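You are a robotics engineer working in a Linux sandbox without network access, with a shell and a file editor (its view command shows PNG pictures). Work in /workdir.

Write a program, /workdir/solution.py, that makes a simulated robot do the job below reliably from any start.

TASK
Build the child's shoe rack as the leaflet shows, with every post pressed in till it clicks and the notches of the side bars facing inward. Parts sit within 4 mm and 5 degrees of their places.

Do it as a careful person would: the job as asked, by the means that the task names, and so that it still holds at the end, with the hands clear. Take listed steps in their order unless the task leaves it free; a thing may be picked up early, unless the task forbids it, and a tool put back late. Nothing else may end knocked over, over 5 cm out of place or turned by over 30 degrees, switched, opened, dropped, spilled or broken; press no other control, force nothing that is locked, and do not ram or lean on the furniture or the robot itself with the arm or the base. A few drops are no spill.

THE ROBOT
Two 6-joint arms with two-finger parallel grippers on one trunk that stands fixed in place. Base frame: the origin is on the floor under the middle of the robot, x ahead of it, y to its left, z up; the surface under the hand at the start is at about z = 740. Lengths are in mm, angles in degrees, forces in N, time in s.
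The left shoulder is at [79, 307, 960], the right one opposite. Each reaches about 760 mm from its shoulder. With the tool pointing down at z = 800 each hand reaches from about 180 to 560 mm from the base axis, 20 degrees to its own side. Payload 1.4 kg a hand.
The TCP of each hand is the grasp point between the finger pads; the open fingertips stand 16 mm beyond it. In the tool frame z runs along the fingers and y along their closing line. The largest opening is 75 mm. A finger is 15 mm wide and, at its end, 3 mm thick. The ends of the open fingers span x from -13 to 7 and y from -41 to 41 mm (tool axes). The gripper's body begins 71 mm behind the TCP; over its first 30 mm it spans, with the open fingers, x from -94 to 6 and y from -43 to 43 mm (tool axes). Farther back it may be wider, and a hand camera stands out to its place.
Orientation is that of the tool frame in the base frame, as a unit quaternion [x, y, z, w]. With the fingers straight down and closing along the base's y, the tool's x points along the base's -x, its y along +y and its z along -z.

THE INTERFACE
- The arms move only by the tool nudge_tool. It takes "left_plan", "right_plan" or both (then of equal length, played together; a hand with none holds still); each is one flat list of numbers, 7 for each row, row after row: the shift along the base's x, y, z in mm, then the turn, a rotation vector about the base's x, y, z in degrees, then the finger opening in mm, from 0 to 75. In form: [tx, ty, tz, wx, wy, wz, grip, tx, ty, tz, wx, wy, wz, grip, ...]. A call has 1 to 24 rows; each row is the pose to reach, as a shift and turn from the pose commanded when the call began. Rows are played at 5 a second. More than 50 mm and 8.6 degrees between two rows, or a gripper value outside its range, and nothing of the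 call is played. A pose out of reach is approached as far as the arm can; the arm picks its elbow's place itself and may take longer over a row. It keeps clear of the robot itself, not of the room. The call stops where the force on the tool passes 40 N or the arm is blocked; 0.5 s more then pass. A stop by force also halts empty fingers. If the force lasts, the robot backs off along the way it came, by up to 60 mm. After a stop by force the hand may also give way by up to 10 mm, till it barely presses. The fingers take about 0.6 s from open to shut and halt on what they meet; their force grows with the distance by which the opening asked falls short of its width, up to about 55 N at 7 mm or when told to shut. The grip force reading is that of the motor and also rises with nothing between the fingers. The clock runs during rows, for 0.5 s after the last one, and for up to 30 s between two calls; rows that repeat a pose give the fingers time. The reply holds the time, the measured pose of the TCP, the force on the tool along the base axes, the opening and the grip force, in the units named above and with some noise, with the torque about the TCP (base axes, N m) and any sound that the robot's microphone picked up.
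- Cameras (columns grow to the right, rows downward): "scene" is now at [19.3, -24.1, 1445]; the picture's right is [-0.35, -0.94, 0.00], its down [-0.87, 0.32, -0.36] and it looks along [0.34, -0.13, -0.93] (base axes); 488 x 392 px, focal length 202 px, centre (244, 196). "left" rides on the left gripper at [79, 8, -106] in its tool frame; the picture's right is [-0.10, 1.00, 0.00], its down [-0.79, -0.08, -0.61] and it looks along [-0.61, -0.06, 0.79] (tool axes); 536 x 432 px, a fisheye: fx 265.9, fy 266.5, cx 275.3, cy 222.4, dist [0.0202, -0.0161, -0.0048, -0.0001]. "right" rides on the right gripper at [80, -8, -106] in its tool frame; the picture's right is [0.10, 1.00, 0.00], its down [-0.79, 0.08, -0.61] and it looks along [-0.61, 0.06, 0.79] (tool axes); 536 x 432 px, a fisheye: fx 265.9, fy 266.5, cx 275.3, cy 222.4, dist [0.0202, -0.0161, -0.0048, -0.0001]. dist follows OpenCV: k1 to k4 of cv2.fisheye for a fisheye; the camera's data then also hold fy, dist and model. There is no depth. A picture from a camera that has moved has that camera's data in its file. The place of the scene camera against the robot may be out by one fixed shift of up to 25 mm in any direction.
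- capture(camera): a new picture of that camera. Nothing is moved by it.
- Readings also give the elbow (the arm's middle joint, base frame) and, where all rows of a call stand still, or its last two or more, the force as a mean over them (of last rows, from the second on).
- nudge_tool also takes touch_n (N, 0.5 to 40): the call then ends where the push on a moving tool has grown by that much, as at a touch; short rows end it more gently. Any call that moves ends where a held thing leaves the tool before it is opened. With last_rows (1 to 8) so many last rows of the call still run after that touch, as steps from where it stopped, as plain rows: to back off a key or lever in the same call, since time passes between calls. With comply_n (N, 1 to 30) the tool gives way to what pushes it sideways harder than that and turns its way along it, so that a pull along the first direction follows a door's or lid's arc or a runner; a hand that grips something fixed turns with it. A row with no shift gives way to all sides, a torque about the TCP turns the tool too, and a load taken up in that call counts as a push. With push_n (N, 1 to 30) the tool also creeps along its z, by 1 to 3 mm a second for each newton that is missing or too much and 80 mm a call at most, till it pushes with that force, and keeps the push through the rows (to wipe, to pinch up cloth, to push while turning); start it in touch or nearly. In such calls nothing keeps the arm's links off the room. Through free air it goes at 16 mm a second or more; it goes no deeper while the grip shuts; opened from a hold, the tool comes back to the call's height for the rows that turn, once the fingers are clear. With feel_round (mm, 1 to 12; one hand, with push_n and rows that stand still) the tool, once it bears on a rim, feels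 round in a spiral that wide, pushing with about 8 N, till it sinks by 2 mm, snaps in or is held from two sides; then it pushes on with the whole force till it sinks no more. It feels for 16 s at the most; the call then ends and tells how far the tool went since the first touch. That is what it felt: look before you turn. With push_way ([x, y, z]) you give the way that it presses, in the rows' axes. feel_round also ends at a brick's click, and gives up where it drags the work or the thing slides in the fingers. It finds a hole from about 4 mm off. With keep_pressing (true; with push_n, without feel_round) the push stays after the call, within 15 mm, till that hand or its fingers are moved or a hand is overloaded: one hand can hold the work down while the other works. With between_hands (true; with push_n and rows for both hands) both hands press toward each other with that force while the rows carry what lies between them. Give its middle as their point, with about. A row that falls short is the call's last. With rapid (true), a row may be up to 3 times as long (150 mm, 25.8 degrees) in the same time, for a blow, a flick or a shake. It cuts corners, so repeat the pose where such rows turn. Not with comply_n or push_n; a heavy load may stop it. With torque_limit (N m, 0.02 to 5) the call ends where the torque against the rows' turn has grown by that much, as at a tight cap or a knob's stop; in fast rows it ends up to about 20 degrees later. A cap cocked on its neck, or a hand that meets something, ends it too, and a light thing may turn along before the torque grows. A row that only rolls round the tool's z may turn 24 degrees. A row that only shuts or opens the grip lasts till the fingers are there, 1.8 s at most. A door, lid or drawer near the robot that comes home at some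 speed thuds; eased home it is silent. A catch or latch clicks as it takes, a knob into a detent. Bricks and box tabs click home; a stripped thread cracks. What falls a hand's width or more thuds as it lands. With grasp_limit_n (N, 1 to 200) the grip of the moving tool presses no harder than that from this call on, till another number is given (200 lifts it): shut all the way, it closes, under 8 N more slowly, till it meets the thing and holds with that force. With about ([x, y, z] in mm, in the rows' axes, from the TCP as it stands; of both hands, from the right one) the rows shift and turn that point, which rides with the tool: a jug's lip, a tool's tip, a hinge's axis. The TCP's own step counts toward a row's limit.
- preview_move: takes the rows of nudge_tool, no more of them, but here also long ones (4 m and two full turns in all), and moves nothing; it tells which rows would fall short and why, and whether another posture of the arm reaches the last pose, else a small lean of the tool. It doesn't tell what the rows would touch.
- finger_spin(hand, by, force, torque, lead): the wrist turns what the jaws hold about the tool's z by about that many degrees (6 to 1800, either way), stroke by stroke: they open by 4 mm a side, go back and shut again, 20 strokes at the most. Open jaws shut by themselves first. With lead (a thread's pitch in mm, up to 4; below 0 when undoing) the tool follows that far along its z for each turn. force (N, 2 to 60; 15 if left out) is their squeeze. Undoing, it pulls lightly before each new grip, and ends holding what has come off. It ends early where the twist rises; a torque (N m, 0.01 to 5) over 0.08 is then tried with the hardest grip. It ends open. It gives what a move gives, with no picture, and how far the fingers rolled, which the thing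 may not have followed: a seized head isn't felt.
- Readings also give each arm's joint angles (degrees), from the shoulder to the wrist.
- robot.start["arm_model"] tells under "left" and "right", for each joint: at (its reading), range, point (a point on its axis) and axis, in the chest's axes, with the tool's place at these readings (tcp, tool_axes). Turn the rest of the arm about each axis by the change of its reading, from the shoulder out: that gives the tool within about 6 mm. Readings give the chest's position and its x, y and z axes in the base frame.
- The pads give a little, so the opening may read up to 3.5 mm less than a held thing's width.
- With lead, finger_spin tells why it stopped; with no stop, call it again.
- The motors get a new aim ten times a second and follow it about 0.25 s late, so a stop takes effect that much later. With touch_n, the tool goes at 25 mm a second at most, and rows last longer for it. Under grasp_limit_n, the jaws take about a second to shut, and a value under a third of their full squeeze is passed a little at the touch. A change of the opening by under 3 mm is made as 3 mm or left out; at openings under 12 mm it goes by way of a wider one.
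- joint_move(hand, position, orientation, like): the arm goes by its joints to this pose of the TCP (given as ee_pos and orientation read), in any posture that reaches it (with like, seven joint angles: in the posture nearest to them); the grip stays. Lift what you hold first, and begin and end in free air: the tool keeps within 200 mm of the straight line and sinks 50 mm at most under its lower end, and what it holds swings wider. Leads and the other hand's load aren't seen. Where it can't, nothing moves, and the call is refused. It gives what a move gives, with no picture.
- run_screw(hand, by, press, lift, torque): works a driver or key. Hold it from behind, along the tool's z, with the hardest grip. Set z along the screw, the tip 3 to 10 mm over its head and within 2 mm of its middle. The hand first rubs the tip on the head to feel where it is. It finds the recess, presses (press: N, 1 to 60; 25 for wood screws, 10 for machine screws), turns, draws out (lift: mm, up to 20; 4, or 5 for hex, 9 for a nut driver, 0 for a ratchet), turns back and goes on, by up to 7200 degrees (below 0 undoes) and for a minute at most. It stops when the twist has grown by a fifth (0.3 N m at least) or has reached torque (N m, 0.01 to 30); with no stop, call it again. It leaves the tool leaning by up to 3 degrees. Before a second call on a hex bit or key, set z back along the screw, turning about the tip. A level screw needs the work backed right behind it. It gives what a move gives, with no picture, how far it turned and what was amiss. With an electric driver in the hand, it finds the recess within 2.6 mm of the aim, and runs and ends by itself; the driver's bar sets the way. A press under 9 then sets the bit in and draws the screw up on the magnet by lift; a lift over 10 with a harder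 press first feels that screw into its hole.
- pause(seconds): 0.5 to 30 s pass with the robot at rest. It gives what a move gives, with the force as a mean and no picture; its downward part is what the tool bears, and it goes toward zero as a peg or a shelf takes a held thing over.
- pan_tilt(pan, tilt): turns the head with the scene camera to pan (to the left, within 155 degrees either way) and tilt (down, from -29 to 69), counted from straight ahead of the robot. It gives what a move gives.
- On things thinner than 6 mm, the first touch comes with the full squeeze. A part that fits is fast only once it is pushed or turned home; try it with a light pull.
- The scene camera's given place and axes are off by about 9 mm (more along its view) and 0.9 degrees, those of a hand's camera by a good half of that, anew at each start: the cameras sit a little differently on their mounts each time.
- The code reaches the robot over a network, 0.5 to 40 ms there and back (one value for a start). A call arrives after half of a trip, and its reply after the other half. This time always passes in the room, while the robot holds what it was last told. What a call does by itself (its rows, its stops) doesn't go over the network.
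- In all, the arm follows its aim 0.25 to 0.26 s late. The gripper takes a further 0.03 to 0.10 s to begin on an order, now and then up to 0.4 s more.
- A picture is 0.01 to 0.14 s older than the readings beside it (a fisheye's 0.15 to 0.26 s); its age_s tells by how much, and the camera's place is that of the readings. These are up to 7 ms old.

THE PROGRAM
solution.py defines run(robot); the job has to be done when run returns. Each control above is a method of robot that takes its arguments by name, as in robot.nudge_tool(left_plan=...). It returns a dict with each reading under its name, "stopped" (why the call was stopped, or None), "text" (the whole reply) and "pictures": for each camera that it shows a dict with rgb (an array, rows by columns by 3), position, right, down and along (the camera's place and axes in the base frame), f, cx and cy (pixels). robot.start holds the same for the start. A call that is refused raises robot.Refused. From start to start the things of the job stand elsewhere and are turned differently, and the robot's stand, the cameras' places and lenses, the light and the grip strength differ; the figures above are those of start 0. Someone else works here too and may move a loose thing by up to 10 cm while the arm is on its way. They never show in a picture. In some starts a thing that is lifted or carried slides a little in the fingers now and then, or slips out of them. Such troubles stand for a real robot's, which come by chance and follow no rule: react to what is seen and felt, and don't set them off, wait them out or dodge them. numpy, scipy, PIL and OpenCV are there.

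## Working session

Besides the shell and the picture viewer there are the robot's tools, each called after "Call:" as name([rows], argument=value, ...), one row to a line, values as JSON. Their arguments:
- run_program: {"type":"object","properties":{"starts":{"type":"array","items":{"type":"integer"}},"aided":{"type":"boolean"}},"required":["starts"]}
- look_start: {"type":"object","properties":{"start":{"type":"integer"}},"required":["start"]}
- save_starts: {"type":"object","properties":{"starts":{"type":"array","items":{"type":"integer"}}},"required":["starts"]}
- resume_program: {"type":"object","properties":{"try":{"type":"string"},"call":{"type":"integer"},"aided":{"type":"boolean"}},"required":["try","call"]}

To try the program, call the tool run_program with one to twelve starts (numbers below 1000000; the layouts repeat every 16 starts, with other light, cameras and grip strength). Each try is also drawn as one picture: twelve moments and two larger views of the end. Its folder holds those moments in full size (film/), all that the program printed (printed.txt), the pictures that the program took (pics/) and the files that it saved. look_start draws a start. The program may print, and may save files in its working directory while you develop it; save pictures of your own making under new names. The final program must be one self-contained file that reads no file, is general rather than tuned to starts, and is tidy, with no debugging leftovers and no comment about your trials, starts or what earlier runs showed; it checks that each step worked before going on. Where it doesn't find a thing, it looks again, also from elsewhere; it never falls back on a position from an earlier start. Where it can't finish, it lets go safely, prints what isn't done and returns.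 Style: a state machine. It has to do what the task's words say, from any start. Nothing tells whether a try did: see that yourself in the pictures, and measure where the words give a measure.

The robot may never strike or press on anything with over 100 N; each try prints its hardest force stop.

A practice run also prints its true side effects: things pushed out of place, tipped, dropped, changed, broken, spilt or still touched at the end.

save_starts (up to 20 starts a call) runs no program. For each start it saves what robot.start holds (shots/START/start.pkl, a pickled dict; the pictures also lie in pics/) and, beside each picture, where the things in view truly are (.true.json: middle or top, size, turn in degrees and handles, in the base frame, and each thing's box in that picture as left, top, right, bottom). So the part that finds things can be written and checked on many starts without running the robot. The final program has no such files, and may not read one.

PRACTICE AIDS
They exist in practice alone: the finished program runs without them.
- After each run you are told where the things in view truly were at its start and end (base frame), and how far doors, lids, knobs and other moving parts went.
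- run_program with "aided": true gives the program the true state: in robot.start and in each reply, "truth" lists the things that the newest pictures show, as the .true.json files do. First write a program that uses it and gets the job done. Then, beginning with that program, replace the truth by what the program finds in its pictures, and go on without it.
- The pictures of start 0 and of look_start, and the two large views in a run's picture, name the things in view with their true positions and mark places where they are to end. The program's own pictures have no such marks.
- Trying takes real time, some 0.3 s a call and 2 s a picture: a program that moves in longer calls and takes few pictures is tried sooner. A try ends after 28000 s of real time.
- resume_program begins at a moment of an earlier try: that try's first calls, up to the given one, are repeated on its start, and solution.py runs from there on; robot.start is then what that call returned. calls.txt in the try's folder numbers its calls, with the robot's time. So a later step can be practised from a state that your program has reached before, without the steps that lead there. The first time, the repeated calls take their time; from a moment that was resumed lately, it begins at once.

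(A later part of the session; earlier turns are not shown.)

```bash
cd /workdir && cat > dev/t75.py <<'EOF'
from common import *
# re-filters the survey with the present code
np.set_printoptions(precision=1)
def survey(run):
    f=folder(run); ev=events(f); first=next(i for i,a in enumerate(ev) if 'look' in os.path.basename(a))
    looks=list(itertools.takewhile(lambda x:'look' in os.path.basename(x),ev[first:])); job=load_obj(looks[0]); b=job.belief; views={h:[] for h in HANDS}
    for a in job.arms.values(): a.wait=lambda:None
    f0=job.sight.follow; F={}
    def follow(v,t): F[t]=r=f0(v,t); return r
    job.sight.follow=follow; truth={}
    for l in looks:
        n=number(l); j=load_obj(l); h,pic=picture(f,n); F.clear()
        for hand in HANDS:
            if norm(j.belief.q[hand]-b.q[hand])>1e-6: b.moved(hand,j.belief.q[hand],j.belief.lean[hand],j.belief.opening[hand])
        class R:
            def capture(s,camera): return {'pictures':{h:pic}}
        job.robot=R(); views[h].append(job.look(h))
        if len(views[h])==3: job.sight.find_fingers(h,views[h])
        print(run,n,h[0],len(b.known()),' '.join(f'{t.kind.name[:2]}{b.things.index(t)}:{r.share*100:.0f}' for t,r in F.items() if r and t.kind.round))
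        if os.path.exists(f'{f}/snaps/truth{n:03d}.pkl'):
            for x in truth_of(f,n): truth[x['name'],tuple(x['centre'])]=x
    E=errors(b,truth.values())
    print('   ',' '.join(f'{n[5:7]}{d}' if d is not None else n+' none' for n,d,_ in E), 'misses',[t.misses for t in b.things])
for r in sys.argv[1:]:
    try: survey(r)
    except Exception as e: print(r,repr(e))
EOF
python dev/t75.py 21.0 21.2 21.3 21.5 18 12.14 12.9 14 2>&1 | cut -c1-520
```

```text
21.0 8 l 11 po3:107 po4:97 po5:99 po8:111 po9:99 po6:86 po10:79 po7:65
21.0 12 l 14 po6:110 po10:107 po5:55 po3:114
21.0 16 l 14 po3:102 po4:99 po7:68 po5:104 po8:77 po9:86 po10:79 po6:76
21.0 20 r 14 
21.0 26 r 21 ra20:106 ra19:105 ra18:89 ra16:99 ra17:99 ra15:95
21.0 30 r 21 ra20:89 ra19:86 ra18:80 ra17:97 ra16:105 ra15:105
21.0 34 l 21 po6:101 po10:96 po4:95 po3:86 ra20:96 po9:70 po7:56 po5:107
    m [ 1.2 -0.3 -0.1] e [1.4 0.1 0. ] e [1.5 0.2 0.1] ra[ 1.3 -1.7 -0. ] ra[ 1.8 -1.6  0.1] ra[ 1.5 -1.7  0. ] id[1.7 0.2 0.2] id[ 1.3 -0.4  0.2] ra[ 1.7 -1.7  0.1] ra[ 1.8 -1.8  0.1] ra[ 2.  -1.7  0.1] po[ 0.3 -0.6 -0.1] po[ 0.9 -0.7 -0.1] po[ 0.1 -0.7 -0.1] po[ 0.4 -0.6 -0.1] po[ 0.4 -0.3 -0. ] misses [0, 0, 1, 0, 0, 0, 0, 0, 0, 0, 0, 0, 0, 0, 0, 0, 0, 0, 0, 0, 0]
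21.2 8 l 10 po4:103 po7:96 po5:94 po3:99 po6:65 po10:104
21.2 12 l 14 po5:107 po6:108 po10:111 po9:100
21.2 16 l 14 po3:94 po7:89 po4:99 po8:82 po5:91 po9:94 po6:88 po10:89
21.2 20 r 14 
21.2 24 r 21 ra15:74 ra16:67 ra17:38 ra18:61 ra19:76 ra20:73
21.2 28 r 21 ra16:47 ra17:67 ra18:52 ra19:48 ra15:49 ra20:35 po3:108
    m [-4.4  5.8 -0.1] e [-7.1  4.8 -0. ] e [-6.2  4.7 -0. ] ra[-1.6 -3.5  0.1] ra[-1.6 -3.6  0.1] ra[-1.8 -3.3  0. ] id[-6.6  5.4  0.2] id[-3.3  5.   0.2] ra[-1.7 -3.1  0.1] ra[-0.5 -3.6  0. ] ra[-0.4 -3.7  0. ] po[-6.2  6.2  0.1] po[-7.3  5.6  0.1] po[-6.7  6.1  0.1] po[-6.3  6.6  0.1] po[-6.9  6.6  0.1] misses [2, 0, 1, 0, 0, 0, 0, 0, 0, 0, 0, 2, 2, 2, 0, 0, 0, 0, 0, 0, 0]
21.3 8 l 4 
21.3 12 l 4 
21.3 16 l 13 po5:99 po4:103 po6:108 po3:104 po9:105 po8:87 po10:110 po7:96
21.3 20 r 20 po7:99 po4:59 po8:99 po9:99 po10:101 ra20:29 ra19:65 ra17:86 ra18:55 ra16:86 ra15:90
21.3 24 r 20 ra20:92 ra19:102 ra18:72 ra17:95 ra16:92 ra15:95
21.3 27 r 20 ra20:99 ra19:101 ra18:78 ra17:99 ra16:99 ra15:93
21.3 31 l 20 po6:107 po10:75
21.3 35 l 20 ra20:97 ra15:95 ra18:107 ra19:100
21.3 39 l 20 ra20:106 ra15:82 po7:111
21.3 43 l 20 po3:94 po8:75 po7:84 ra20:101 ra15:101 po4:109
21.3 47 l 21 po6:108 po5:104 po4:101 po9:75 po3:109 po8:83 po7:92 po10:63
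    m [-1.1 -7.4 -0. ] e [ 5.4 -6.7 -0.1] e [ 3.4 -7.2  0. ] ra[ -4.9 -10.2   0. ] ra[ -5.8 -10.1  -0. ] ra[ -6.8 -10.2  -0. ] id[  2.4 -10.3   0.2] id[ 1.8 -6.7  0.3] ra[ -7.4 -10.1  -0. ] ra[ -8.  -10.2   0. ] ra[ -8.5 -10.1   0.1] po[ 4.8 -8.8 -0.1] po[ 3.2 -8.6 -0.1] po[ 2.5 -8.6 -0.1] po[ 1.8 -8.7 -0.2] po[ 4.8 -9.3  0. ] misses [0, 0, 0, 0, 0, 0, 0, 0, 0, 0, 0, 0, 0, 0, 0, 0, 0, 0, 0, 0, 0]
21.5 8 l 2 
21.5 12 l 13 po6:109 po5:103 po4:97 po10:106 po9:94 po8:80 po7:104 po3:100
21.5 16 l 13 po6:111 po5:100 po4:103 po9:98 po3:91 po8:90 po7:92 po10:113
21.5 20 r 13 
21.5 24 r 20 ra15:88 ra16:73 ra17:63 ra18:64 ra19:67 ra20:41
21.5 28 r 20 ra16:52 ra17:44 ra18:71 ra19:74 ra20:61 ra15:75
21.5 32 l 21 po6:107 po10:101 po9:99 po5:97 po8:35
    m [-2.   3.4  0.1] e [-2.5  1.8  0.1] e [-2.1  2.5 -0. ] ra[-6.5 -3.4 -0. ] ra[-6.1 -3.7 -0.1] ra[-6.7 -3.7 -0.1] id[-2.6  2.1  0.1] id[-2.2  2.9  0.3] ra[-6.8 -3.5 -0.1] ra[-6.8 -3.7 -0.1] ra[-7.  -4.  -0.2] po[-2.   1.3 -0. ] po[-1.3  2.  -0. ] po[-1.8  1.4 -0.1] po[-2.3  1.9 -0.1] po[-1.7  0.6  0. ] misses [0, 0, 0, 0, 0, 0, 0, 0, 0, 0, 0, 0, 0, 0, 0, 0, 0, 0, 0, 0, 0]
18 8 l 11 po3:113 po7:104 po8:109 po5:113 po6:88 po4:113
18 11 l 13 po6:116 po10:117 po3:119
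18 14 l 13 po6:117 po5:119 po4:118 po9:115 po8:104 po3:111 po7:97
18 17 r 13 po7:95 po3:84 po4:43 po5:85
18 20 r 20 ra16:50 ra15:85 ra17:70 ra18:23 ra19:62 ra20:60
18 23 r 20 ra17:62 ra16:76 ra18:34 ra19:62 ra20:52 ra15:91 po7:68 po3:100 po4:10 po5:32 po6:75
18 25 l 20 po5:118 po4:102 po3:105 po9:114 po8:96 po7:114 po6:120
18 28 l 20 ra20:55 ra19:73 po7:104 ra18:62 ra17:75 ra16:81 ra15:69 po3:115
18 31 l 20 po3:108 ra20:85 po7:90 po4:114 po8:79 ra19:87 po5:86 po9:104 po10:105 ra18:74 po6:106 ra17:94 ra16:88 ra15:97
18 34 l 20 po3:117 po4:114 ra20:33 ra19:50 po7:93 po8:109
18 38 l 21 po3:115 po4:114 po5:114 po7:100 po8:104 po9:104 po6:93 po10:98
    m [-0.9 -3.8 -0.2] e [ 8.  -2.1  0. ] e [ 5.1 -2.5  0.1] ra[-6.1 -0.1  0.4] ra[-6.1 -0.2  0.3] ra[-6.4  0.1  0.2] id[ 7.4 -3.4  0.4] id[ 2.5 -2.4  0.2] ra[-7.8 -0.2  0.1] ra[-8.1 -0.2  0.1] ra[-9.5 -0.4 -0. ] po[ 5.9 -6.  -0.3] po[ 5.5 -5.7 -0.3] po[ 3.6 -5.3 -0.2] po[ 3.  -5.  -0.1] po[ 5.4 -6.6 -0.3] misses [0, 0, 0, 0, 0, 0, 0, 0, 0, 0, 0, 0, 0, 0, 0, 0, 0, 0, 0, 0, 1]
12.14 StopIteration()
12.9 StopIteration()
14 5 l 4 
14 7 l 4 
14 9 l 14 po6:106 po5:100 po4:106 po3:101 po10:106 po8:45 po7:103 po9:96
14 11 r 14 po7:85 po6:98
14 13 r 21 ra15:50 ra16:47 ra17:35 ra18:55 ra19:79 ra20:81
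14 15 r 21 ra16:52 ra15:65 ra17:37 ra18:66 ra19:79 ra20:88
14 17 l 21 po5:89 po4:85 po6:115 po3:119 po9:97 po8:96 po7:51 po10:104
14 19 l 21 ra16:95 ra15:91 ra17:101 ra18:89 ra19:106 ra20:106 po3:109 po4:109 po7:89 po5:94 po8:114 po6:107 po9:113 po10:110
14 21 l 21 ra20:103 ra19:99 po3:112 po4:85 po7:110 po8:110 po5:101 ra18:98 po9:92 po6:70 po10:103 ra17:96 ra16:89 ra15:77
14 23 l 21 po4:114 po3:101 ra20:112 po8:95 po7:110 ra15:116 po5:116
14 25 l 21 po4:103 po3:106 po5:109 po8:95 po7:103 po9:99
     misses [0, 0, 0, 0, 0, 0, 0, 0, 0, 0, 0, 0, 0, 0, 0, 0, 0, 0, 0, 0, 0]
```

```bash
cd /workdir && sed -i 's/if r and t.kind.round))/if r and (t.kind.round or os.environ.get("ALL"))))/' dev/t75.py && ALL=1 python dev/t75.py 21.2 | cut -c1-300; grep -m7 "look #" runs/021_start2/trace.txt | cut -c1-300
cat > dev/t76.py <<'EOF'
from common import *
from t62 import replay
out=[]
for run in sys.argv[1:]:
    f=folder(run)
    for a in sorted(glob.glob(f+'/snaps/look*.pkl'),key=number):
        n=number(a); job,v,F=replay(run,n); b=job.belief
        for store in b.of(*STORES):
            if store.pose is None or store.misses: continue
            kind,slots,_=STORES[store.kind]
            for T in store.pose@np.array(slots):
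                p=next((t for t in b.of(kind) if t.base is store and norm(t.pose[:3,3]-T[:3,3])<8),None)
                if p: 
                    if F.get(p): out.append((kind.name,True,F[p].share,F[p].count,run,n,norm(b.camera(v.name)[:3,3]-T[:3,3])))
                else:
                    t=Thing(kind,None); X=inv(b.camera(v.name))@T; fit=job.sight.fit(v,kind,X,spread(1,.3),job.sight.surroundings(v.name))
                    if fit and not job.sight.taken(t,T,store): out.append((kind.name,False,fit.share,fit.count,run,n,norm(b.camera(v.name)[:3,3]-T[:3,3])))
pickle.dump(out,open('/tmp/shares.pkl','wb'))
for k in('post','rail'):
    for full in(True,False):
        for lo,hi in((12,25),(25,50),(50,999)):
            x=[o[2] for o in out if o[0]==k and o[1]==full and lo<=o[3]<hi]
            if x: print(k,full,lo,len(x),np.percentile(x,[0,1,5,25,50,75,95,99,100]))
EOF
time python dev/t76.py 21.0 21.2 21.3 21.5
```

```text
21.2 8 l 10 sh0:99 po1:96 po4:103 po7:96 po5:94 po3:99 po6:65 po10:104
21.2 12 l 14 sh0:95 po1:89 po5:107 po6:108 po10:111 po9:100 mi11:97 mi12:95 to13:92 to14:85
21.2 16 l 14 po1:93 mi12:98 to13:99 mi11:94 po3:94 po7:89 po4:99 po8:82 po5:91 po9:94 po6:88 po10:89
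21.2 20 r 14 sh0:98 to14:94
21.2 24 r 21 sh0:90 ra2:70 ra15:74 ra16:67 ra17:38 ra18:61 ra19:76 ra20:73
21.2 28 r 21 ra2:18 sh0:70 to14:62 mi12:15 to13:16 mi11:27 ra16:47 ra17:67 ra18:52 ra19:48 ra15:49 ra20:35 po3:108 po1:86
    m [-4.4  5.8 -0.1] e [-7.1  4.8 -0. ] e [-6.2  4.7 -0. ] ra[-1.6 -3.5  0.1] ra[-1.6 -3.6  0.1] ra[-1.8 -3.3  0. ] id[-6.6  5.4  0.2] id[-3.3  5.   0.2] ra[-1.7 -3.1  0.1] ra[-0.5 -3.6  0. ] ra[-0.4 -3.7  0. ] po[-6.2  6.2  0.1] po[-7.3  5.6  0.1] po[-6.7  6.1  0.1] po[-6.3  6.6  0.1] po[-6.9  6.
    look #8 left 1.3s known 10 sh0:96/424 po1:97/73 po4:96/67 po7:99/82 po5:93/58 po3:97/61 po6:79/82 po10:98/42 | shelf [-0.5 -1.9 -0. ]
    look #12 left 0.7s known 14 sh0:94/157 po1:90/52 po5:98/52 po6:100/51 po10:94/53 po9:67/30 mi11:99/165 mi12:94/139 to13:92/130 to14:86/124 | shelf [-3.2  3.7 -0. ]
    look #16 left 0.4s known 14 po1:92/72 mi12:98/127 to13:98/139 mi11:94/163 po3:90/61 po7:90/82 po4:100/32 po8:78/81 po5:96/25 po9:94/52 po6:98/54 po10:92/53 | shelf [-6.   3.1 -0. ]
    look #20 right 0.7s known 21 sh0:97/335 to14:94/139 ra2:63/78 ra19:97/95 ra20:99/99 ra18:87/63 ra17:71/38 ra16:60/15 | shelf [-7.6 -0.8 -0. ]
    look #24 right 0.3s known 21 ra2:67/127 sh0:94/307 ra15:93/98 ra16:96/99 ra17:98/99 ra18:98/99 ra19:98/99 ra20:86/92 to14:100/16 | shelf [-12.   -4.7  -0.1]
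    look #28 right 0.6s known 21 ra2:70/109 sh0:91/331 to14:100/126 mi12:90/145 to13:94/86 mi11:88/121 ra17:99/87 ra18:47/95 ra16:100/81 ra19:60/99 ra20:73/99 ra15:100/61 po3:100/14 po1:100/40 | shelf [-12.   -4.   -0.2]
    look #32 left 0.3s known 21 mi12:96/135 to13:99/136 to14:89/124 mi11:98/105 po1:35/17 | shelf [-11.3  -4.8  -0.2]; middle bar [-7.1 -1.9 -0.1]
post True 12 71 [0.04 0.05 0.38 0.83 1.02 1.09 1.15 1.16 1.17]
post True 25 164 [-0.03  0.22  0.53  0.89  1.01  1.08  1.16  1.17  1.19]
post True 50 639 [0.33 0.63 0.77 0.91 0.99 1.07 1.14 1.17 1.21]
post False 12 116 [-0.16 -0.15 -0.07  0.    0.13  0.28  0.68  0.91  0.99]
post False 25 318 [-0.12 -0.07 -0.04  0.02  0.1   0.19  0.6   0.98  1.1 ]
post False 50 927 [-0.09 -0.03 -0.01  0.05  0.09  0.14  0.29  0.52  1.02]
rail True 12 53 [0.38 0.38 0.47 0.86 0.9  1.02 1.08 1.16 1.17]
rail True 25 199 [0.08 0.19 0.52 0.82 0.95 1.02 1.07 1.1  1.12]
rail True 50 404 [-0.02  0.11  0.38  0.77  0.89  0.98  1.05  1.08  1.1 ]
rail False 12 36 [-0.08 -0.08 -0.06 -0.    0.05  0.17  0.68  0.72  0.72]
rail False 25 127 [-0.15 -0.05 -0.03  0.02  0.07  0.16  0.56  0.61  0.86]
rail False 50 257 [-0.05 -0.04 -0.02  0.01  0.04  0.11  0.52  0.58  0.72]
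real	3m42.663s
user	4m6.370s
sys	0m2.071s
```

```bash
cd /workdir && python - <<'EOF'
import re
s=open('dev/t75.py').read()
s=s.replace("        if len(views[h])==3:","        IM[n]=overlay(job.sight,views[h][-1],fits=F,s=1.5)\n        if len(views[h])==3:").replace("def survey(run):","IM={}\ndef survey(run):")
s+="\nif os.environ.get('IM'): mont([IM[int(n)] for n in os.environ['IM'].split(',')],'/workdir/v/a.png',2,1)\n"
open('dev/t75.py','w').write(s)
EOF
IM=20,24,28 python dev/t75.py 21.2 >/dev/null
```

```text
(no output)
```

View /workdir/v/a.png

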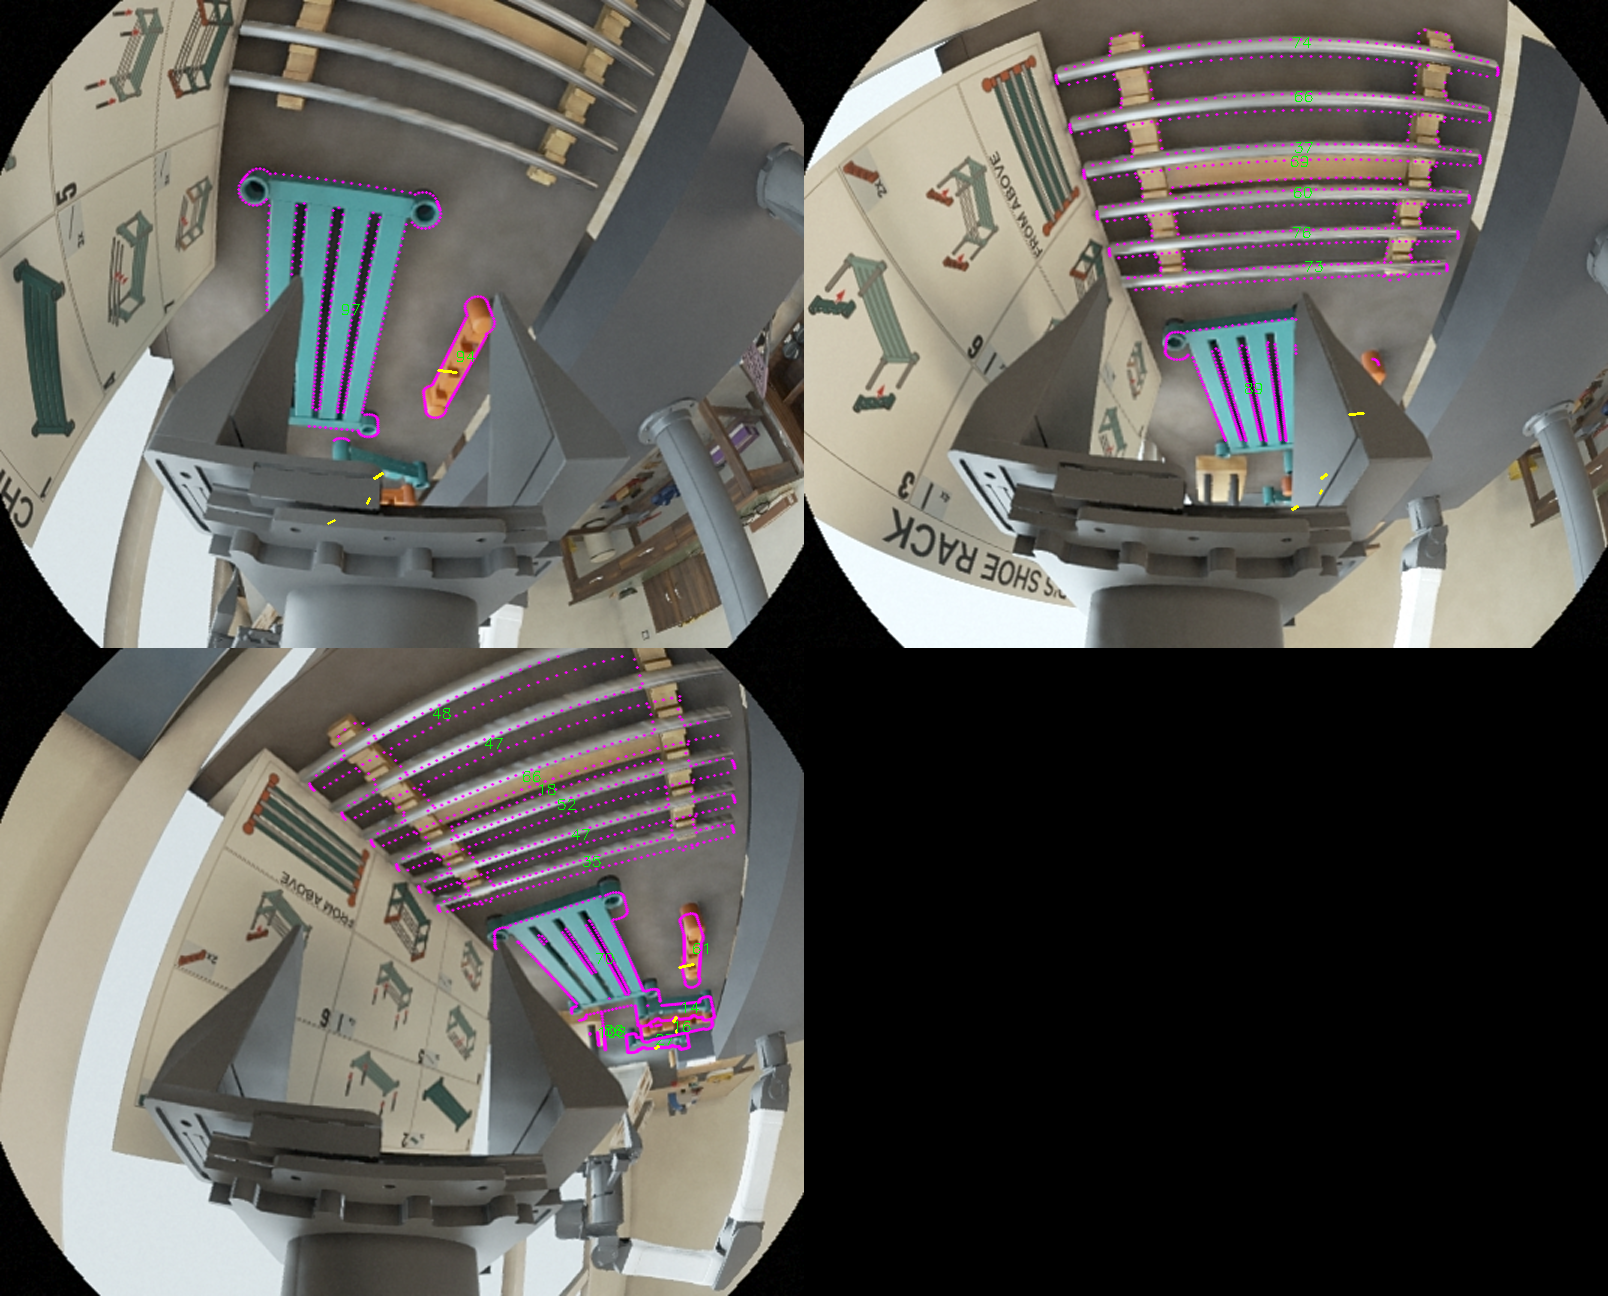

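```bash
cd /workdir && cat > dev/t77.py <<'EOF'
from common import *
import copy
np.set_printoptions(precision=2)
run='21.2'; f=folder(run); job=snap(run,8); b=job.belief; views={h:[] for h in HANDS}
for a in job.arms.values(): a.wait=lambda:None
for n in (8,12,16,20,24,28):
    j=snap(run,n); h,pic=picture(f,n)
    for hand in HANDS:
        if norm(j.belief.q[hand]-b.q[hand])>1e-6: b.moved(hand,j.belief.q[hand],j.belief.lean[hand],j.belief.opening[hand])
    class R:
        def capture(s,camera): return {'pictures':{h:pic}}
    job.robot=R()
    if n>=20:
        job.robot=None; w={a:a.__dict__.pop('wait') for a in job.arms.values()}; dump_obj(job,f'/tmp/j{n}.pkl'); job.robot=R()
        for a in w: a.wait=w[a]
        good=snap(run,32).belief; good.moved(h,b.q[h],b.lean[h],75)
        X=inv(b.camera(h))@b.shelf.pose; Xt=inv(good.camera(h))@good.shelf.pose; D=b.doubt(b.shelf,b.camera_moves(h)); d=local(X,Xt)
        print(n,'err',d/[1,1,1,DEG,DEG,DEG],'sd',np.sqrt(np.diag(D))/[1,1,1,DEG,DEG,DEG],'maha',np.sqrt(d@np.linalg.solve(D,d)), 'joints',(b.errors[h][:6]-good.errors[h][:6])/DEG, np.sqrt(np.diag(b.P)[b.joints[h]][:6])/DEG,'mount',local(b.mounts[h],good.mounts[h])[:3])
    views[h].append(job.look(h))
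    if len(views[h])==3: job.sight.find_fingers(h,views[h])
EOF
python dev/t77.py
```

```text
20 err [ 12.47 -31.19   2.77  -4.29  -1.32  -2.89] sd [19.32 23.87 18.7   2.95  2.16  2.66] maha 3.073671716812647 joints [ 0.87 -0.14 -0.95 -3.34  0.16  2.17] [1.8 1.8 1.8 1.8 1.8 1.8] mount [ 4.4   1.59 -7.89]
24 err [-8.06  2.77 -4.27 -0.35  1.02  0.25] sd [3.56 2.99 1.98 0.49 0.3  0.27] maha 3.874599067629266 joints [ 1.14  0.32 -0.67  0.    0.37 -0.07] [0.74 1.02 1.2  0.97 0.43 0.84] mount [4.89 1.13 3.42]
28 err [-19.28   8.85  -6.84  -0.16   0.97   0.1 ] sd [2.61 3.02 1.74 0.34 0.32 0.27] maha 9.101376669839436 joints [ 1.48  1.98 -1.75 -0.5  -0.09 -0.21] [0.71 0.69 1.01 0.89 0.37 0.77] mount [5.12 1.72 8.34]
```

```bash
cd /workdir && cat > dev/t78.py <<'EOF'
from common import *
np.set_printoptions(precision=2)
run='21.2'; f=folder(run); job=load_obj('/tmp/j24.pkl'); b=job.belief; h,pic=picture(f,24)
good=snap(run,32).belief; good.moved(h,b.q[h],b.lean[h],75)
def show(tag):
    X=inv(b.camera(h))@b.shelf.pose; Xt=inv(good.camera(h))@good.shelf.pose; D=b.doubt(b.shelf,b.camera_moves(h)); d=local(X,Xt)
    print(tag,'err',d/[1,1,1,DEG,DEG,DEG],'sd',np.sqrt(np.diag(D))/[1,1,1,DEG,DEG,DEG],'maha %.1f'%np.sqrt(d@np.linalg.solve(D,d)))
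ot=b.observe_thing
def obs(n,t,fit): ot(n,t,fit); show(t.kind.name+' %.2f'%fit.share)
b.observe_thing=obs; show('start')
class R:
    def capture(s,camera): return {'pictures':{h:pic}}
job.robot=R(); job.arms[h].wait=lambda:None; v=job.look(h)
a=overlay(job.sight,v,s=4)[700:1400,700:1500]; job.sight.belief=good; c=overlay(job.sight,v,s=4)[700:1400,700:1500]; mont([a,c],'/workdir/v/a.png',2,1)
EOF
python dev/t78.py
```

```text
start err [-8.06  2.77 -4.27 -0.35  1.02  0.25] sd [3.56 2.99 1.98 0.49 0.3  0.27] maha 3.9
shelf 0.90 err [-14.13   0.62  -1.96  -0.8    0.97   0.09] sd [1.3  0.48 1.11 0.38 0.25 0.15] maha 15.4
rail holder 0.64 err [-13.13   0.59  -2.37  -0.75   0.76   0.1 ] sd [1.1  0.47 0.97 0.29 0.2  0.15] maha 15.5
rail holder 0.70 err [-12.72   0.66  -2.36  -0.54   0.62   0.11] sd [1.07 0.46 0.9  0.25 0.18 0.15] maha 15.4
rail 0.74 err [-12.68   0.65  -2.44  -0.54   0.63   0.1 ] sd [1.07 0.46 0.9  0.25 0.18 0.15] maha 15.5
rail 0.67 err [-12.67   0.64  -2.49  -0.55   0.64   0.1 ] sd [1.07 0.46 0.9  0.25 0.18 0.14] maha 15.5
rail 0.61 err [-12.68   0.64  -2.48  -0.55   0.64   0.1 ] sd [1.07 0.46 0.9  0.25 0.18 0.14] maha 15.5
rail 0.76 err [-12.7    0.64  -2.47  -0.56   0.65   0.1 ] sd [1.07 0.46 0.9  0.24 0.18 0.14] maha 15.5
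rail 0.73 err [-12.75   0.65  -2.39  -0.56   0.64   0.1 ] sd [1.07 0.46 0.89 0.24 0.18 0.14] maha 15.5
```

View /workdir/v/a.png

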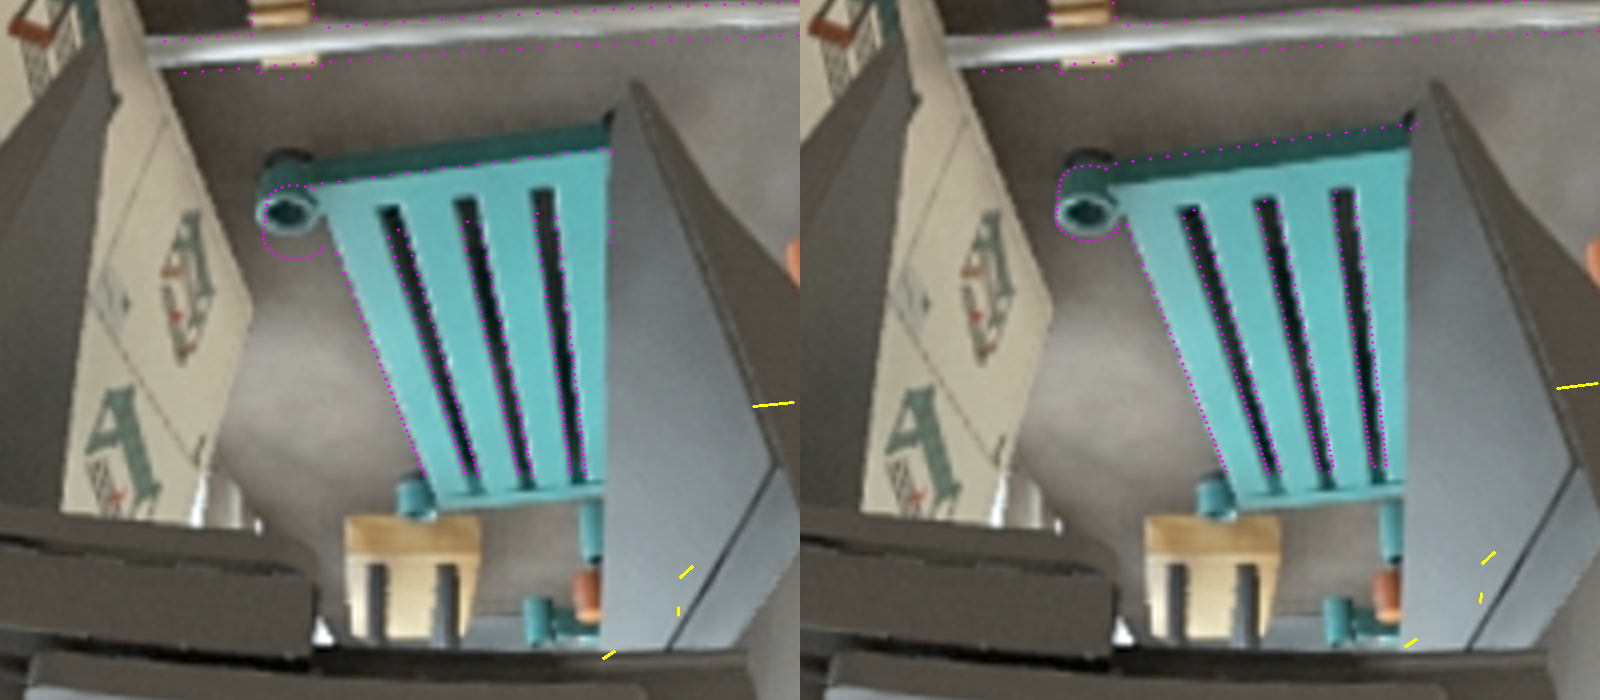

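```bash
cd /workdir && cat > dev/t79.py <<'EOF'
from common import *
from t62 import replay
# collects cases
cases=[]
for run in sys.argv[1:]:
    f=folder(run); L=sorted(glob.glob(f+'/snaps/look*.pkl'),key=number)
    for a in L[2::5]:
        n=number(a); job,v,F=replay(run,n); b=job.belief; h,p=picture(f,n)
        for t in b.of(SHELF,*BARS):
            if F.get(t) and F[t].share>.8 and F[t].count>60 and not t.hand:
                th,arms=job.sight.surroundings(h,[t])
                cases.append((run,n,h,v.open,t.kind.name,inv(b.camera(h))@b.where(t),[(k.name,X) for k,X in th],arms))
pickle.dump(cases,open('/tmp/cases.pkl','wb')); print(len(cases))
EOF
cat > dev/t80.py <<'EOF'
from common import *
C=pickle.load(open('/tmp/cases.pkl','rb')); K={k.name:k for k in KIT}; old=lib.stand_out
def make(a,c,d):
    def so(rgb,colour):
        if colour not in('teal','orange'): return old(rgb,colour)
        r,g=rgb[...,0],rgb[...,1]; x=np.maximum(g-r if colour=='teal' else r-g,0)
        return a*np.log(x+25)+c*x/(g+r+d)
    return so
for par in eval(sys.argv[1]):
    lib.stand_out=make(*par); rng=np.random.default_rng(0); s=Sight(None); E=collections.defaultdict(list); last=None
    for run,n,h,op,kn,X,th,arms in C:
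        if last!=(run,n): v=View(h,picture(folder(run),n)[1]); v.open=op; last=run,n
        k=K[kn]; sur=[(K[a],x) for a,x in th],arms; P,o=s.outline(v,k,X,sur)
        if len(P)<30: continue
        D=carried(spread(3,.4),np.eye(4),X)
        for _ in range(3):
            Y=X@twist(np.linalg.cholesky(D)@rng.normal(0,1.5,6)); fit=s.fit(v,k,Y,D,sur)
            if fit:
                r=local(fit.pose,X); E[kn].append((np.sqrt(r@fit.information@r),fit.share))
    for kn,e in E.items():
        e=np.array(e); print(par,kn,len(e),'median %.2f'%np.median(e[:,0]),'wrong&accepted',[int(((e[:,0]>t)&(e[:,1]>.5)).sum()) for t in(4,6,10)],'rejected',int((e[:,1]<=.5).sum()),'share %.3f'%np.median(e[:,1]),flush=True)
EOF
export OMP_NUM_THREADS=1; python dev/t79.py 21.0 21.2 21.3 21.5 18 14 && (python dev/t80.py "[(.9,0,40),(.3,2,40)]" > /tmp/a.txt & sleep 3; python dev/t80.py "[(.45,1.5,40),(.15,2.5,60)]" > /tmp/b.txt; wait; cat /tmp/a.txt /tmp/b.txt)
```

```text
272
(0.9, 0, 40) shelf 279 median 2.37 wrong&accepted [17, 5, 0] rejected 1 share 0.938
(0.9, 0, 40) middle bar 264 median 2.15 wrong&accepted [23, 4, 3] rejected 0 share 0.935
(0.9, 0, 40) top bar 273 median 1.67 wrong&accepted [14, 11, 4] rejected 0 share 0.962
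(0.3, 2, 40) shelf 279 median 2.33 wrong&accepted [20, 5, 2] rejected 8 share 0.925
(0.3, 2, 40) middle bar 264 median 2.67 wrong&accepted [52, 19, 11] rejected 0 share 0.868
(0.3, 2, 40) top bar 273 median 1.80 wrong&accepted [23, 15, 10] rejected 0 share 0.916
(0.45, 1.5, 40) shelf 279 median 2.24 wrong&accepted [15, 1, 0] rejected 0 share 0.937
(0.45, 1.5, 40) middle bar 264 median 2.50 wrong&accepted [35, 13, 6] rejected 0 share 0.901
(0.45, 1.5, 40) top bar 273 median 1.68 wrong&accepted [18, 14, 8] rejected 0 share 0.938
(0.15, 2.5, 60) shelf 279 median 2.44 wrong&accepted [24, 5, 1] rejected 13 share 0.895
(0.15, 2.5, 60) middle bar 264 median 2.79 wrong&accepted [68, 33, 17] rejected 4 share 0.823
(0.15, 2.5, 60) top bar 273 median 1.85 wrong&accepted [32, 20, 13] rejected 2 share 0.882
```

```bash
cd /workdir && python - <<'EOF'
s=open('dev/t80.py').read()
s=s.replace("lib.stand_out=make(*par);","so=make(*par); View.signal=lambda v,c:v.signals[c] if c in v.signals else v.signals.setdefault(c,cv2.GaussianBlur(so(v.rgb,c),(0,0),1.0));")
s+='''
    job=load_obj('/tmp/j24.pkl'); b=job.belief; h,pic=picture(folder('21.2'),24); good=snap('21.2',32).belief; good.moved(h,b.q[h],b.lean[h],75); v=job.sight.view(h,pic)
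    print('   case',[round(local(job.sight.fit(v,SHELF,inv(b.camera(h))@b.shelf.pose,b.doubt(b.shelf,b.camera_moves(h)),job.sight.surroundings(h,[b.shelf])).pose,inv(good.camera(h))@good.shelf.pose)[0]) for _ in range(12)])
'''
open('dev/t81.py','w').write(s)
EOF
export OMP_NUM_THREADS=1; (python dev/t81.py "[(.9,0,40),(.3,2,40)]" > /tmp/a.txt & sleep 3; python dev/t81.py "[(.45,1.5,40),(.3,1.2,40)]" > /tmp/b.txt; wait; cat /tmp/a.txt /tmp/b.txt)
```

```text
(0.9, 0, 40) shelf 279 median 2.37 wrong&accepted [17, 5, 0] rejected 1 share 0.938
(0.9, 0, 40) middle bar 264 median 2.15 wrong&accepted [23, 4, 3] rejected 0 share 0.935
(0.9, 0, 40) top bar 273 median 1.67 wrong&accepted [14, 11, 4] rejected 0 share 0.962
   case [-14, -14, -14, -14, -14, -14, -14, -14, -14, -14, -14, -14]
(0.3, 2, 40) shelf 279 median 2.34 wrong&accepted [18, 4, 1] rejected 0 share 0.938
(0.3, 2, 40) middle bar 264 median 2.16 wrong&accepted [23, 4, 3] rejected 0 share 0.935
(0.3, 2, 40) top bar 273 median 1.66 wrong&accepted [14, 12, 4] rejected 0 share 0.962
   case [-14, -14, -14, -14, -14, -14, -14, -14, -14, -14, -14, -14]
(0.45, 1.5, 40) shelf 279 median 2.35 wrong&accepted [17, 4, 0] rejected 0 share 0.939
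(0.45, 1.5, 40) middle bar 264 median 2.14 wrong&accepted [23, 4, 3] rejected 0 share 0.932
(0.45, 1.5, 40) top bar 273 median 1.67 wrong&accepted [16, 13, 5] rejected 0 share 0.962
   case [-14, -14, -14, -14, -14, -14, -14, -14, -14, -14, -14, -14]
(0.3, 1.2, 40) shelf 279 median 2.38 wrong&accepted [18, 4, 0] rejected 1 share 0.937
(0.3, 1.2, 40) middle bar 264 median 2.18 wrong&accepted [25, 6, 4] rejected 1 share 0.934
(0.3, 1.2, 40) top bar 273 median 1.66 wrong&accepted [13, 11, 4] rejected 0 share 0.962
   case [-14, -14, -14, -14, -14, -14, -14, -14, -14, -14, -14, -14]
```

```bash
cd /workdir && cat > dev/x.py <<'EOF'
from ed import sub
sub('src/d_sight.py',
('    def search(self, view', '    def fit(self, view'),
'''    def search(self, view, kind, X, doubt, points, out):
        """Tries poses within the doubt for the best contrast across the outline, which counts most where it tells most.

        First come tries at random, far and wide; then tries along each of the thing's axes; last some near by.
        """
        uv, normal, moves = view.linearise(X, points, out)
        root = np.linalg.cholesky(doubt)
        pulls, sizes, ways = np.linalg.svd((normal[:, None] @ moves)[:, 0] @ root / np.sqrt(len(uv)), full_matrices=False)
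        if sizes[0] < 1.2:
            return X
        telling = np.cumsum(np.sum(pulls[:, sizes > 0.8] ** 2, 1) ** LEV)
        some = np.searchsorted(telling, (np.arange(100) + 0.5) * telling[-1] / 100)
        uv, normal, moves, twists = uv[some], normal[some], moves[some].reshape(-1, 6), ways @ root.T

        def scattered(width):
            width = width * (sizes > 0.8)
            return width * self.random.uniform(-1, 1, (int(np.clip(np.prod(np.maximum(1, width * sizes)), 40, 12000)), 6))
        slides = np.linalg.inv(twists)[:3]
        slides = (np.linspace(-4, 4, 41)[:, None, None] * unit(slides)).reshape(-1, 6)
        near, best = np.minimum(1, 2.5 / sizes), np.zeros(6)
        for steps in (scattered(2.8), scattered(near), slides, scattered(near))[:ROUNDS]:
            tries = best + np.vstack([np.zeros(6), steps])
            contrast = view.contrast(uv + (tries @ twists @ moves.T).reshape(len(tries), -1, 2), normal, kind.colour)
            best = tries[np.argmax(contrast.mean(1) - 0.002 * np.sum(tries ** 2, 1))]
        return X @ twist(best @ twists)

''')
EOF
(cd dev && python x.py); sed -i 's/so=make(\*par);/so=make(*par[:3]); lib.LEV,lib.ROUNDS=par[3:];/' dev/t81.py
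export OMP_NUM_THREADS=1; (python dev/t81.py "[(.9,0,40,1,2),(.9,0,40,1,4),(.9,0,40,0,4)]" > /tmp/a.txt & sleep 3; python dev/t81.py "[(.45,1.5,40,1,2),(.45,1.5,40,1,4),(.45,1.5,40,.5,4)]" > /tmp/b.txt; wait; cat /tmp/a.txt /tmp/b.txt)
```

```text
(0.9, 0, 40, 1, 2) shelf 279 median 2.31 wrong&accepted [21, 7, 4] rejected 0 share 0.937
(0.9, 0, 40, 1, 2) middle bar 264 median 2.17 wrong&accepted [28, 5, 4] rejected 0 share 0.931
(0.9, 0, 40, 1, 2) top bar 273 median 1.63 wrong&accepted [15, 13, 3] rejected 0 share 0.962
   case [-14, -14, -14, -14, -14, -14, -14, -14, -14, -14, -14, -14]
(0.9, 0, 40, 1, 4) shelf 279 median 2.34 wrong&accepted [22, 6, 1] rejected 0 share 0.939
(0.9, 0, 40, 1, 4) middle bar 264 median 2.16 wrong&accepted [23, 4, 4] rejected 0 share 0.929
(0.9, 0, 40, 1, 4) top bar 273 median 1.63 wrong&accepted [12, 9, 1] rejected 0 share 0.959
   case [0, 0, 0, 0, 0, 0, 0, 0, 0, 0, 0, 0]
(0.9, 0, 40, 0, 4) shelf 279 median 2.35 wrong&accepted [16, 4, 1] rejected 0 share 0.937
(0.9, 0, 40, 0, 4) middle bar 264 median 2.12 wrong&accepted [25, 5, 3] rejected 0 share 0.930
(0.9, 0, 40, 0, 4) top bar 273 median 1.66 wrong&accepted [16, 14, 6] rejected 0 share 0.962
   case [0, 0, 0, 0, 0, 0, 0, 0, 0, 0, 0, 0]
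(0.45, 1.5, 40, 1, 2) shelf 279 median 2.37 wrong&accepted [18, 6, 3] rejected 0 share 0.937
(0.45, 1.5, 40, 1, 2) middle bar 264 median 2.17 wrong&accepted [27, 4, 1] rejected 0 share 0.930
(0.45, 1.5, 40, 1, 2) top bar 273 median 1.65 wrong&accepted [16, 14, 4] rejected 0 share 0.959
   case [-14, -14, -14, -14, -14, -14, -14, -14, -14, -14, -14, -14]
(0.45, 1.5, 40, 1, 4) shelf 279 median 2.38 wrong&accepted [16, 3, 1] rejected 0 share 0.936
(0.45, 1.5, 40, 1, 4) middle bar 264 median 2.13 wrong&accepted [23, 4, 2] rejected 0 share 0.935
(0.45, 1.5, 40, 1, 4) top bar 273 median 1.65 wrong&accepted [16, 11, 4] rejected 0 share 0.962
   case [0, 0, 0, 0, 0, 0, 0, 0, 0, 0, 0, 0]
(0.45, 1.5, 40, 0.5, 4) shelf 279 median 2.36 wrong&accepted [17, 4, 1] rejected 0 share 0.938
(0.45, 1.5, 40, 0.5, 4) middle bar 264 median 2.13 wrong&accepted [25, 5, 3] rejected 0 share 0.935
(0.45, 1.5, 40, 0.5, 4) top bar 273 median 1.63 wrong&accepted [15, 11, 3] rejected 0 share 0.960
   case [0, 0, 0, 0, 0, 0, 0, 0, 0, 0, 0, 0]
```

```bash
cd /workdir && cat > dev/x.py <<'EOF'
from ed import sub
sub('src/d_sight.py',
('    def search(self, view', '    def fit(self, view'),
'''    def search(self, view, kind, X, doubt, points, out):
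        """Tries poses within the doubt for the best contrast across the outline.

        First come tries at random, far and wide and then near by; then tries along each of the thing's axes.
        """
        def scattered(width):
            width = width * (sizes > 0.8)
            return width * self.random.uniform(-1, 1, (int(np.clip(np.prod(np.maximum(1, width * sizes)), 40, 12000)), 6))
        every = max(1, len(points) // 100)
        uv, normal, moves = view.linearise(X, points[::every], out[::every])
        root = np.linalg.cholesky(doubt)
        _, sizes, ways = np.linalg.svd((normal[:, None] @ moves)[:, 0] @ root / np.sqrt(len(uv)), full_matrices=False)
        if sizes[0] < 1.2:
            return X
        twists, near, best = ways @ root.T, np.minimum(1, 2.5 / sizes), np.zeros(6)
        slides = np.vstack([np.outer(np.linspace(-4, 4, 41), way) for way in unit(np.linalg.inv(twists)[:3])])
        for steps in (scattered(2.8), scattered(near), slides, scattered(near)):
            tries = best + np.vstack([np.zeros(6), steps])
            there = uv + (tries @ twists @ moves.reshape(-1, 6).T).reshape(len(tries), -1, 2)
            best = tries[np.argmax(view.contrast(there, normal, kind.colour).mean(1) - 0.002 * np.sum(tries ** 2, 1))]
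        return X @ twist(best @ twists)

''')
EOF
(cd dev && python x.py); cat > dev/t82.py <<'EOF'
from common import *
np.set_printoptions(precision=1,sign=' ',floatmode='fixed')
def load(f):
    p=json.load(open(f[:-4]+'.json')); p['rgb']=cv2.imread(f)[:,:,::-1]; return p
for run in sys.argv[1:]:
    f=folder(run)
    for h in HANDS:
        P=sorted(glob.glob(f'{f}/pics/*_{h}.png'))[:4]; line=f'{run} {h[0]} {os.path.basename(P[0])[:3]}'
        for use in([1,2,3],[0],[1],[0,1],[0,1,2]):
            b=Belief(ST); ok=Sight(b).find_fingers(h,[View(h,load(P[i])) for i in use]); line+=f' | {local(MOUNTS[h],b.mounts[h])[:3]}{"" if ok else "!"}'
        print(line)
EOF
python dev/t82.py 21.0 21.2 21.3 21.5 18 14 12.14 12.9 12.3
```

```text
21.0 l 000 | [ 0.1  2.4  9.3] | [-0.3  2.7  9.0] | [ 0.3  2.1  9.7] | [ 0.3  2.7  9.1] | [ 0.3  2.4  9.2]
21.0 r 000 | [ 0.1 -5.0  2.4] | [-0.8 -5.4  3.3] | [ 0.6 -5.2  4.2] | [ 0.1 -5.3  3.4] | [-0.0 -4.8  2.6]
21.2 l 000 | [ 1.8  0.1  6.1] | [ 4.2  1.1  6.2] | [ 3.3 -0.7  6.3] | [ 4.6  1.1  6.3] | [ 3.2  1.1  6.3]
21.2 r 000 | [ 4.4  1.9 -7.6] | [ 4.8  1.8 -7.2] | [ 5.1  1.8 -6.7] | [ 4.3  1.8 -7.4] | [ 4.4  1.8 -7.2]
21.3 l 000 | [ 2.3 -5.9  2.1] | [ 2.1 -6.5  1.8] | [ 2.4 -7.3  1.7] | [ 4.0 -6.9  2.2] | [ 2.4 -6.3  2.3]
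21.3 r 000 | [  0.9   2.8  12.5] | [  1.8   2.9  12.6] | [  0.5   3.2  10.5] | [  0.2   3.5  10.6] | [  0.4   3.1  11.8]
21.5 l 000 | [ 1.0  1.6 -6.0] | [ 1.7  3.0 -7.4] | [-0.1  0.9 -4.5] | [ 0.5  2.4 -5.3] | [ 0.5  2.3 -5.2]
21.5 r 000 | [ 0.6  0.6  6.2] | [ 2.7  1.5  5.6] | [ 0.5  1.5  6.2] | [ 1.4  1.4  6.0] | [ 1.4  0.9  6.2]
18 l 000 | [ 0.8  6.3 -8.6] | [ 0.1  4.7 -7.5] | [ 0.0  4.9 -7.3] | [ 0.5  4.6 -7.1] | [-0.1  5.3 -7.2]
18 r 000 | [ 0.5  1.2  9.4] | [  0.5   0.4  11.1] | [ 0.5  1.7  8.4] | [  0.2   1.1  10.0] | [  0.5   1.0  10.0]
14 l 000 | [ 2.5  3.1 -9.5] | [ 2.8  2.0 -9.3] | [  3.3   3.1 -10.7] | [ 3.5  1.8 -9.5] | [ 2.7  1.9 -8.2]
14 r 000 | [ 3.3 -2.8  6.0] | [ 3.2 -3.5  6.7] | [ 4.0 -2.0  5.8] | [ 3.1 -2.9  6.5] | [ 2.8 -3.1  6.4]
12.14 l 000 | [ 4.9  1.7 -5.0] | [ 4.3  0.8 -3.9] | [ 4.1  1.0 -4.5] | [ 4.5  0.9 -4.0] | [ 4.6  1.0 -4.1]
12.14 r 000 | [-1.7 -3.1 -1.5] | [ 0.1 -3.6 -1.6] | [-2.1 -2.8 -2.2] | [-1.7 -3.0 -2.1] | [-1.6 -3.1 -2.0]
12.9 l 000 | [-0.2 -2.3 -0.8] | [ 0.7 -2.6  0.7] | [ 0.7 -2.2 -0.0] | [ 0.8 -2.4  0.5] | [ 1.0 -2.4  0.6]
12.9 r 000 | [-2.0  2.8  8.8] | [-1.7  2.5  9.6] | [-2.4  2.7 10.3] | [-1.8  2.5  9.8] | [-1.8  2.4  9.7]
12.3 l 000 | [ 1.8 -6.2  2.0] | [ 2.1 -6.5  1.8] | [ 1.6 -5.7  1.9] | [ 1.7 -6.5  2.8] | [ 2.1 -6.6  2.9]
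12.3 r 000 | [  0.0   3.2  11.5] | [  1.8   2.9  12.6] | [  0.5   3.4  11.1] | [  0.6   3.6  11.3] | [  0.8   3.4  11.4]
```

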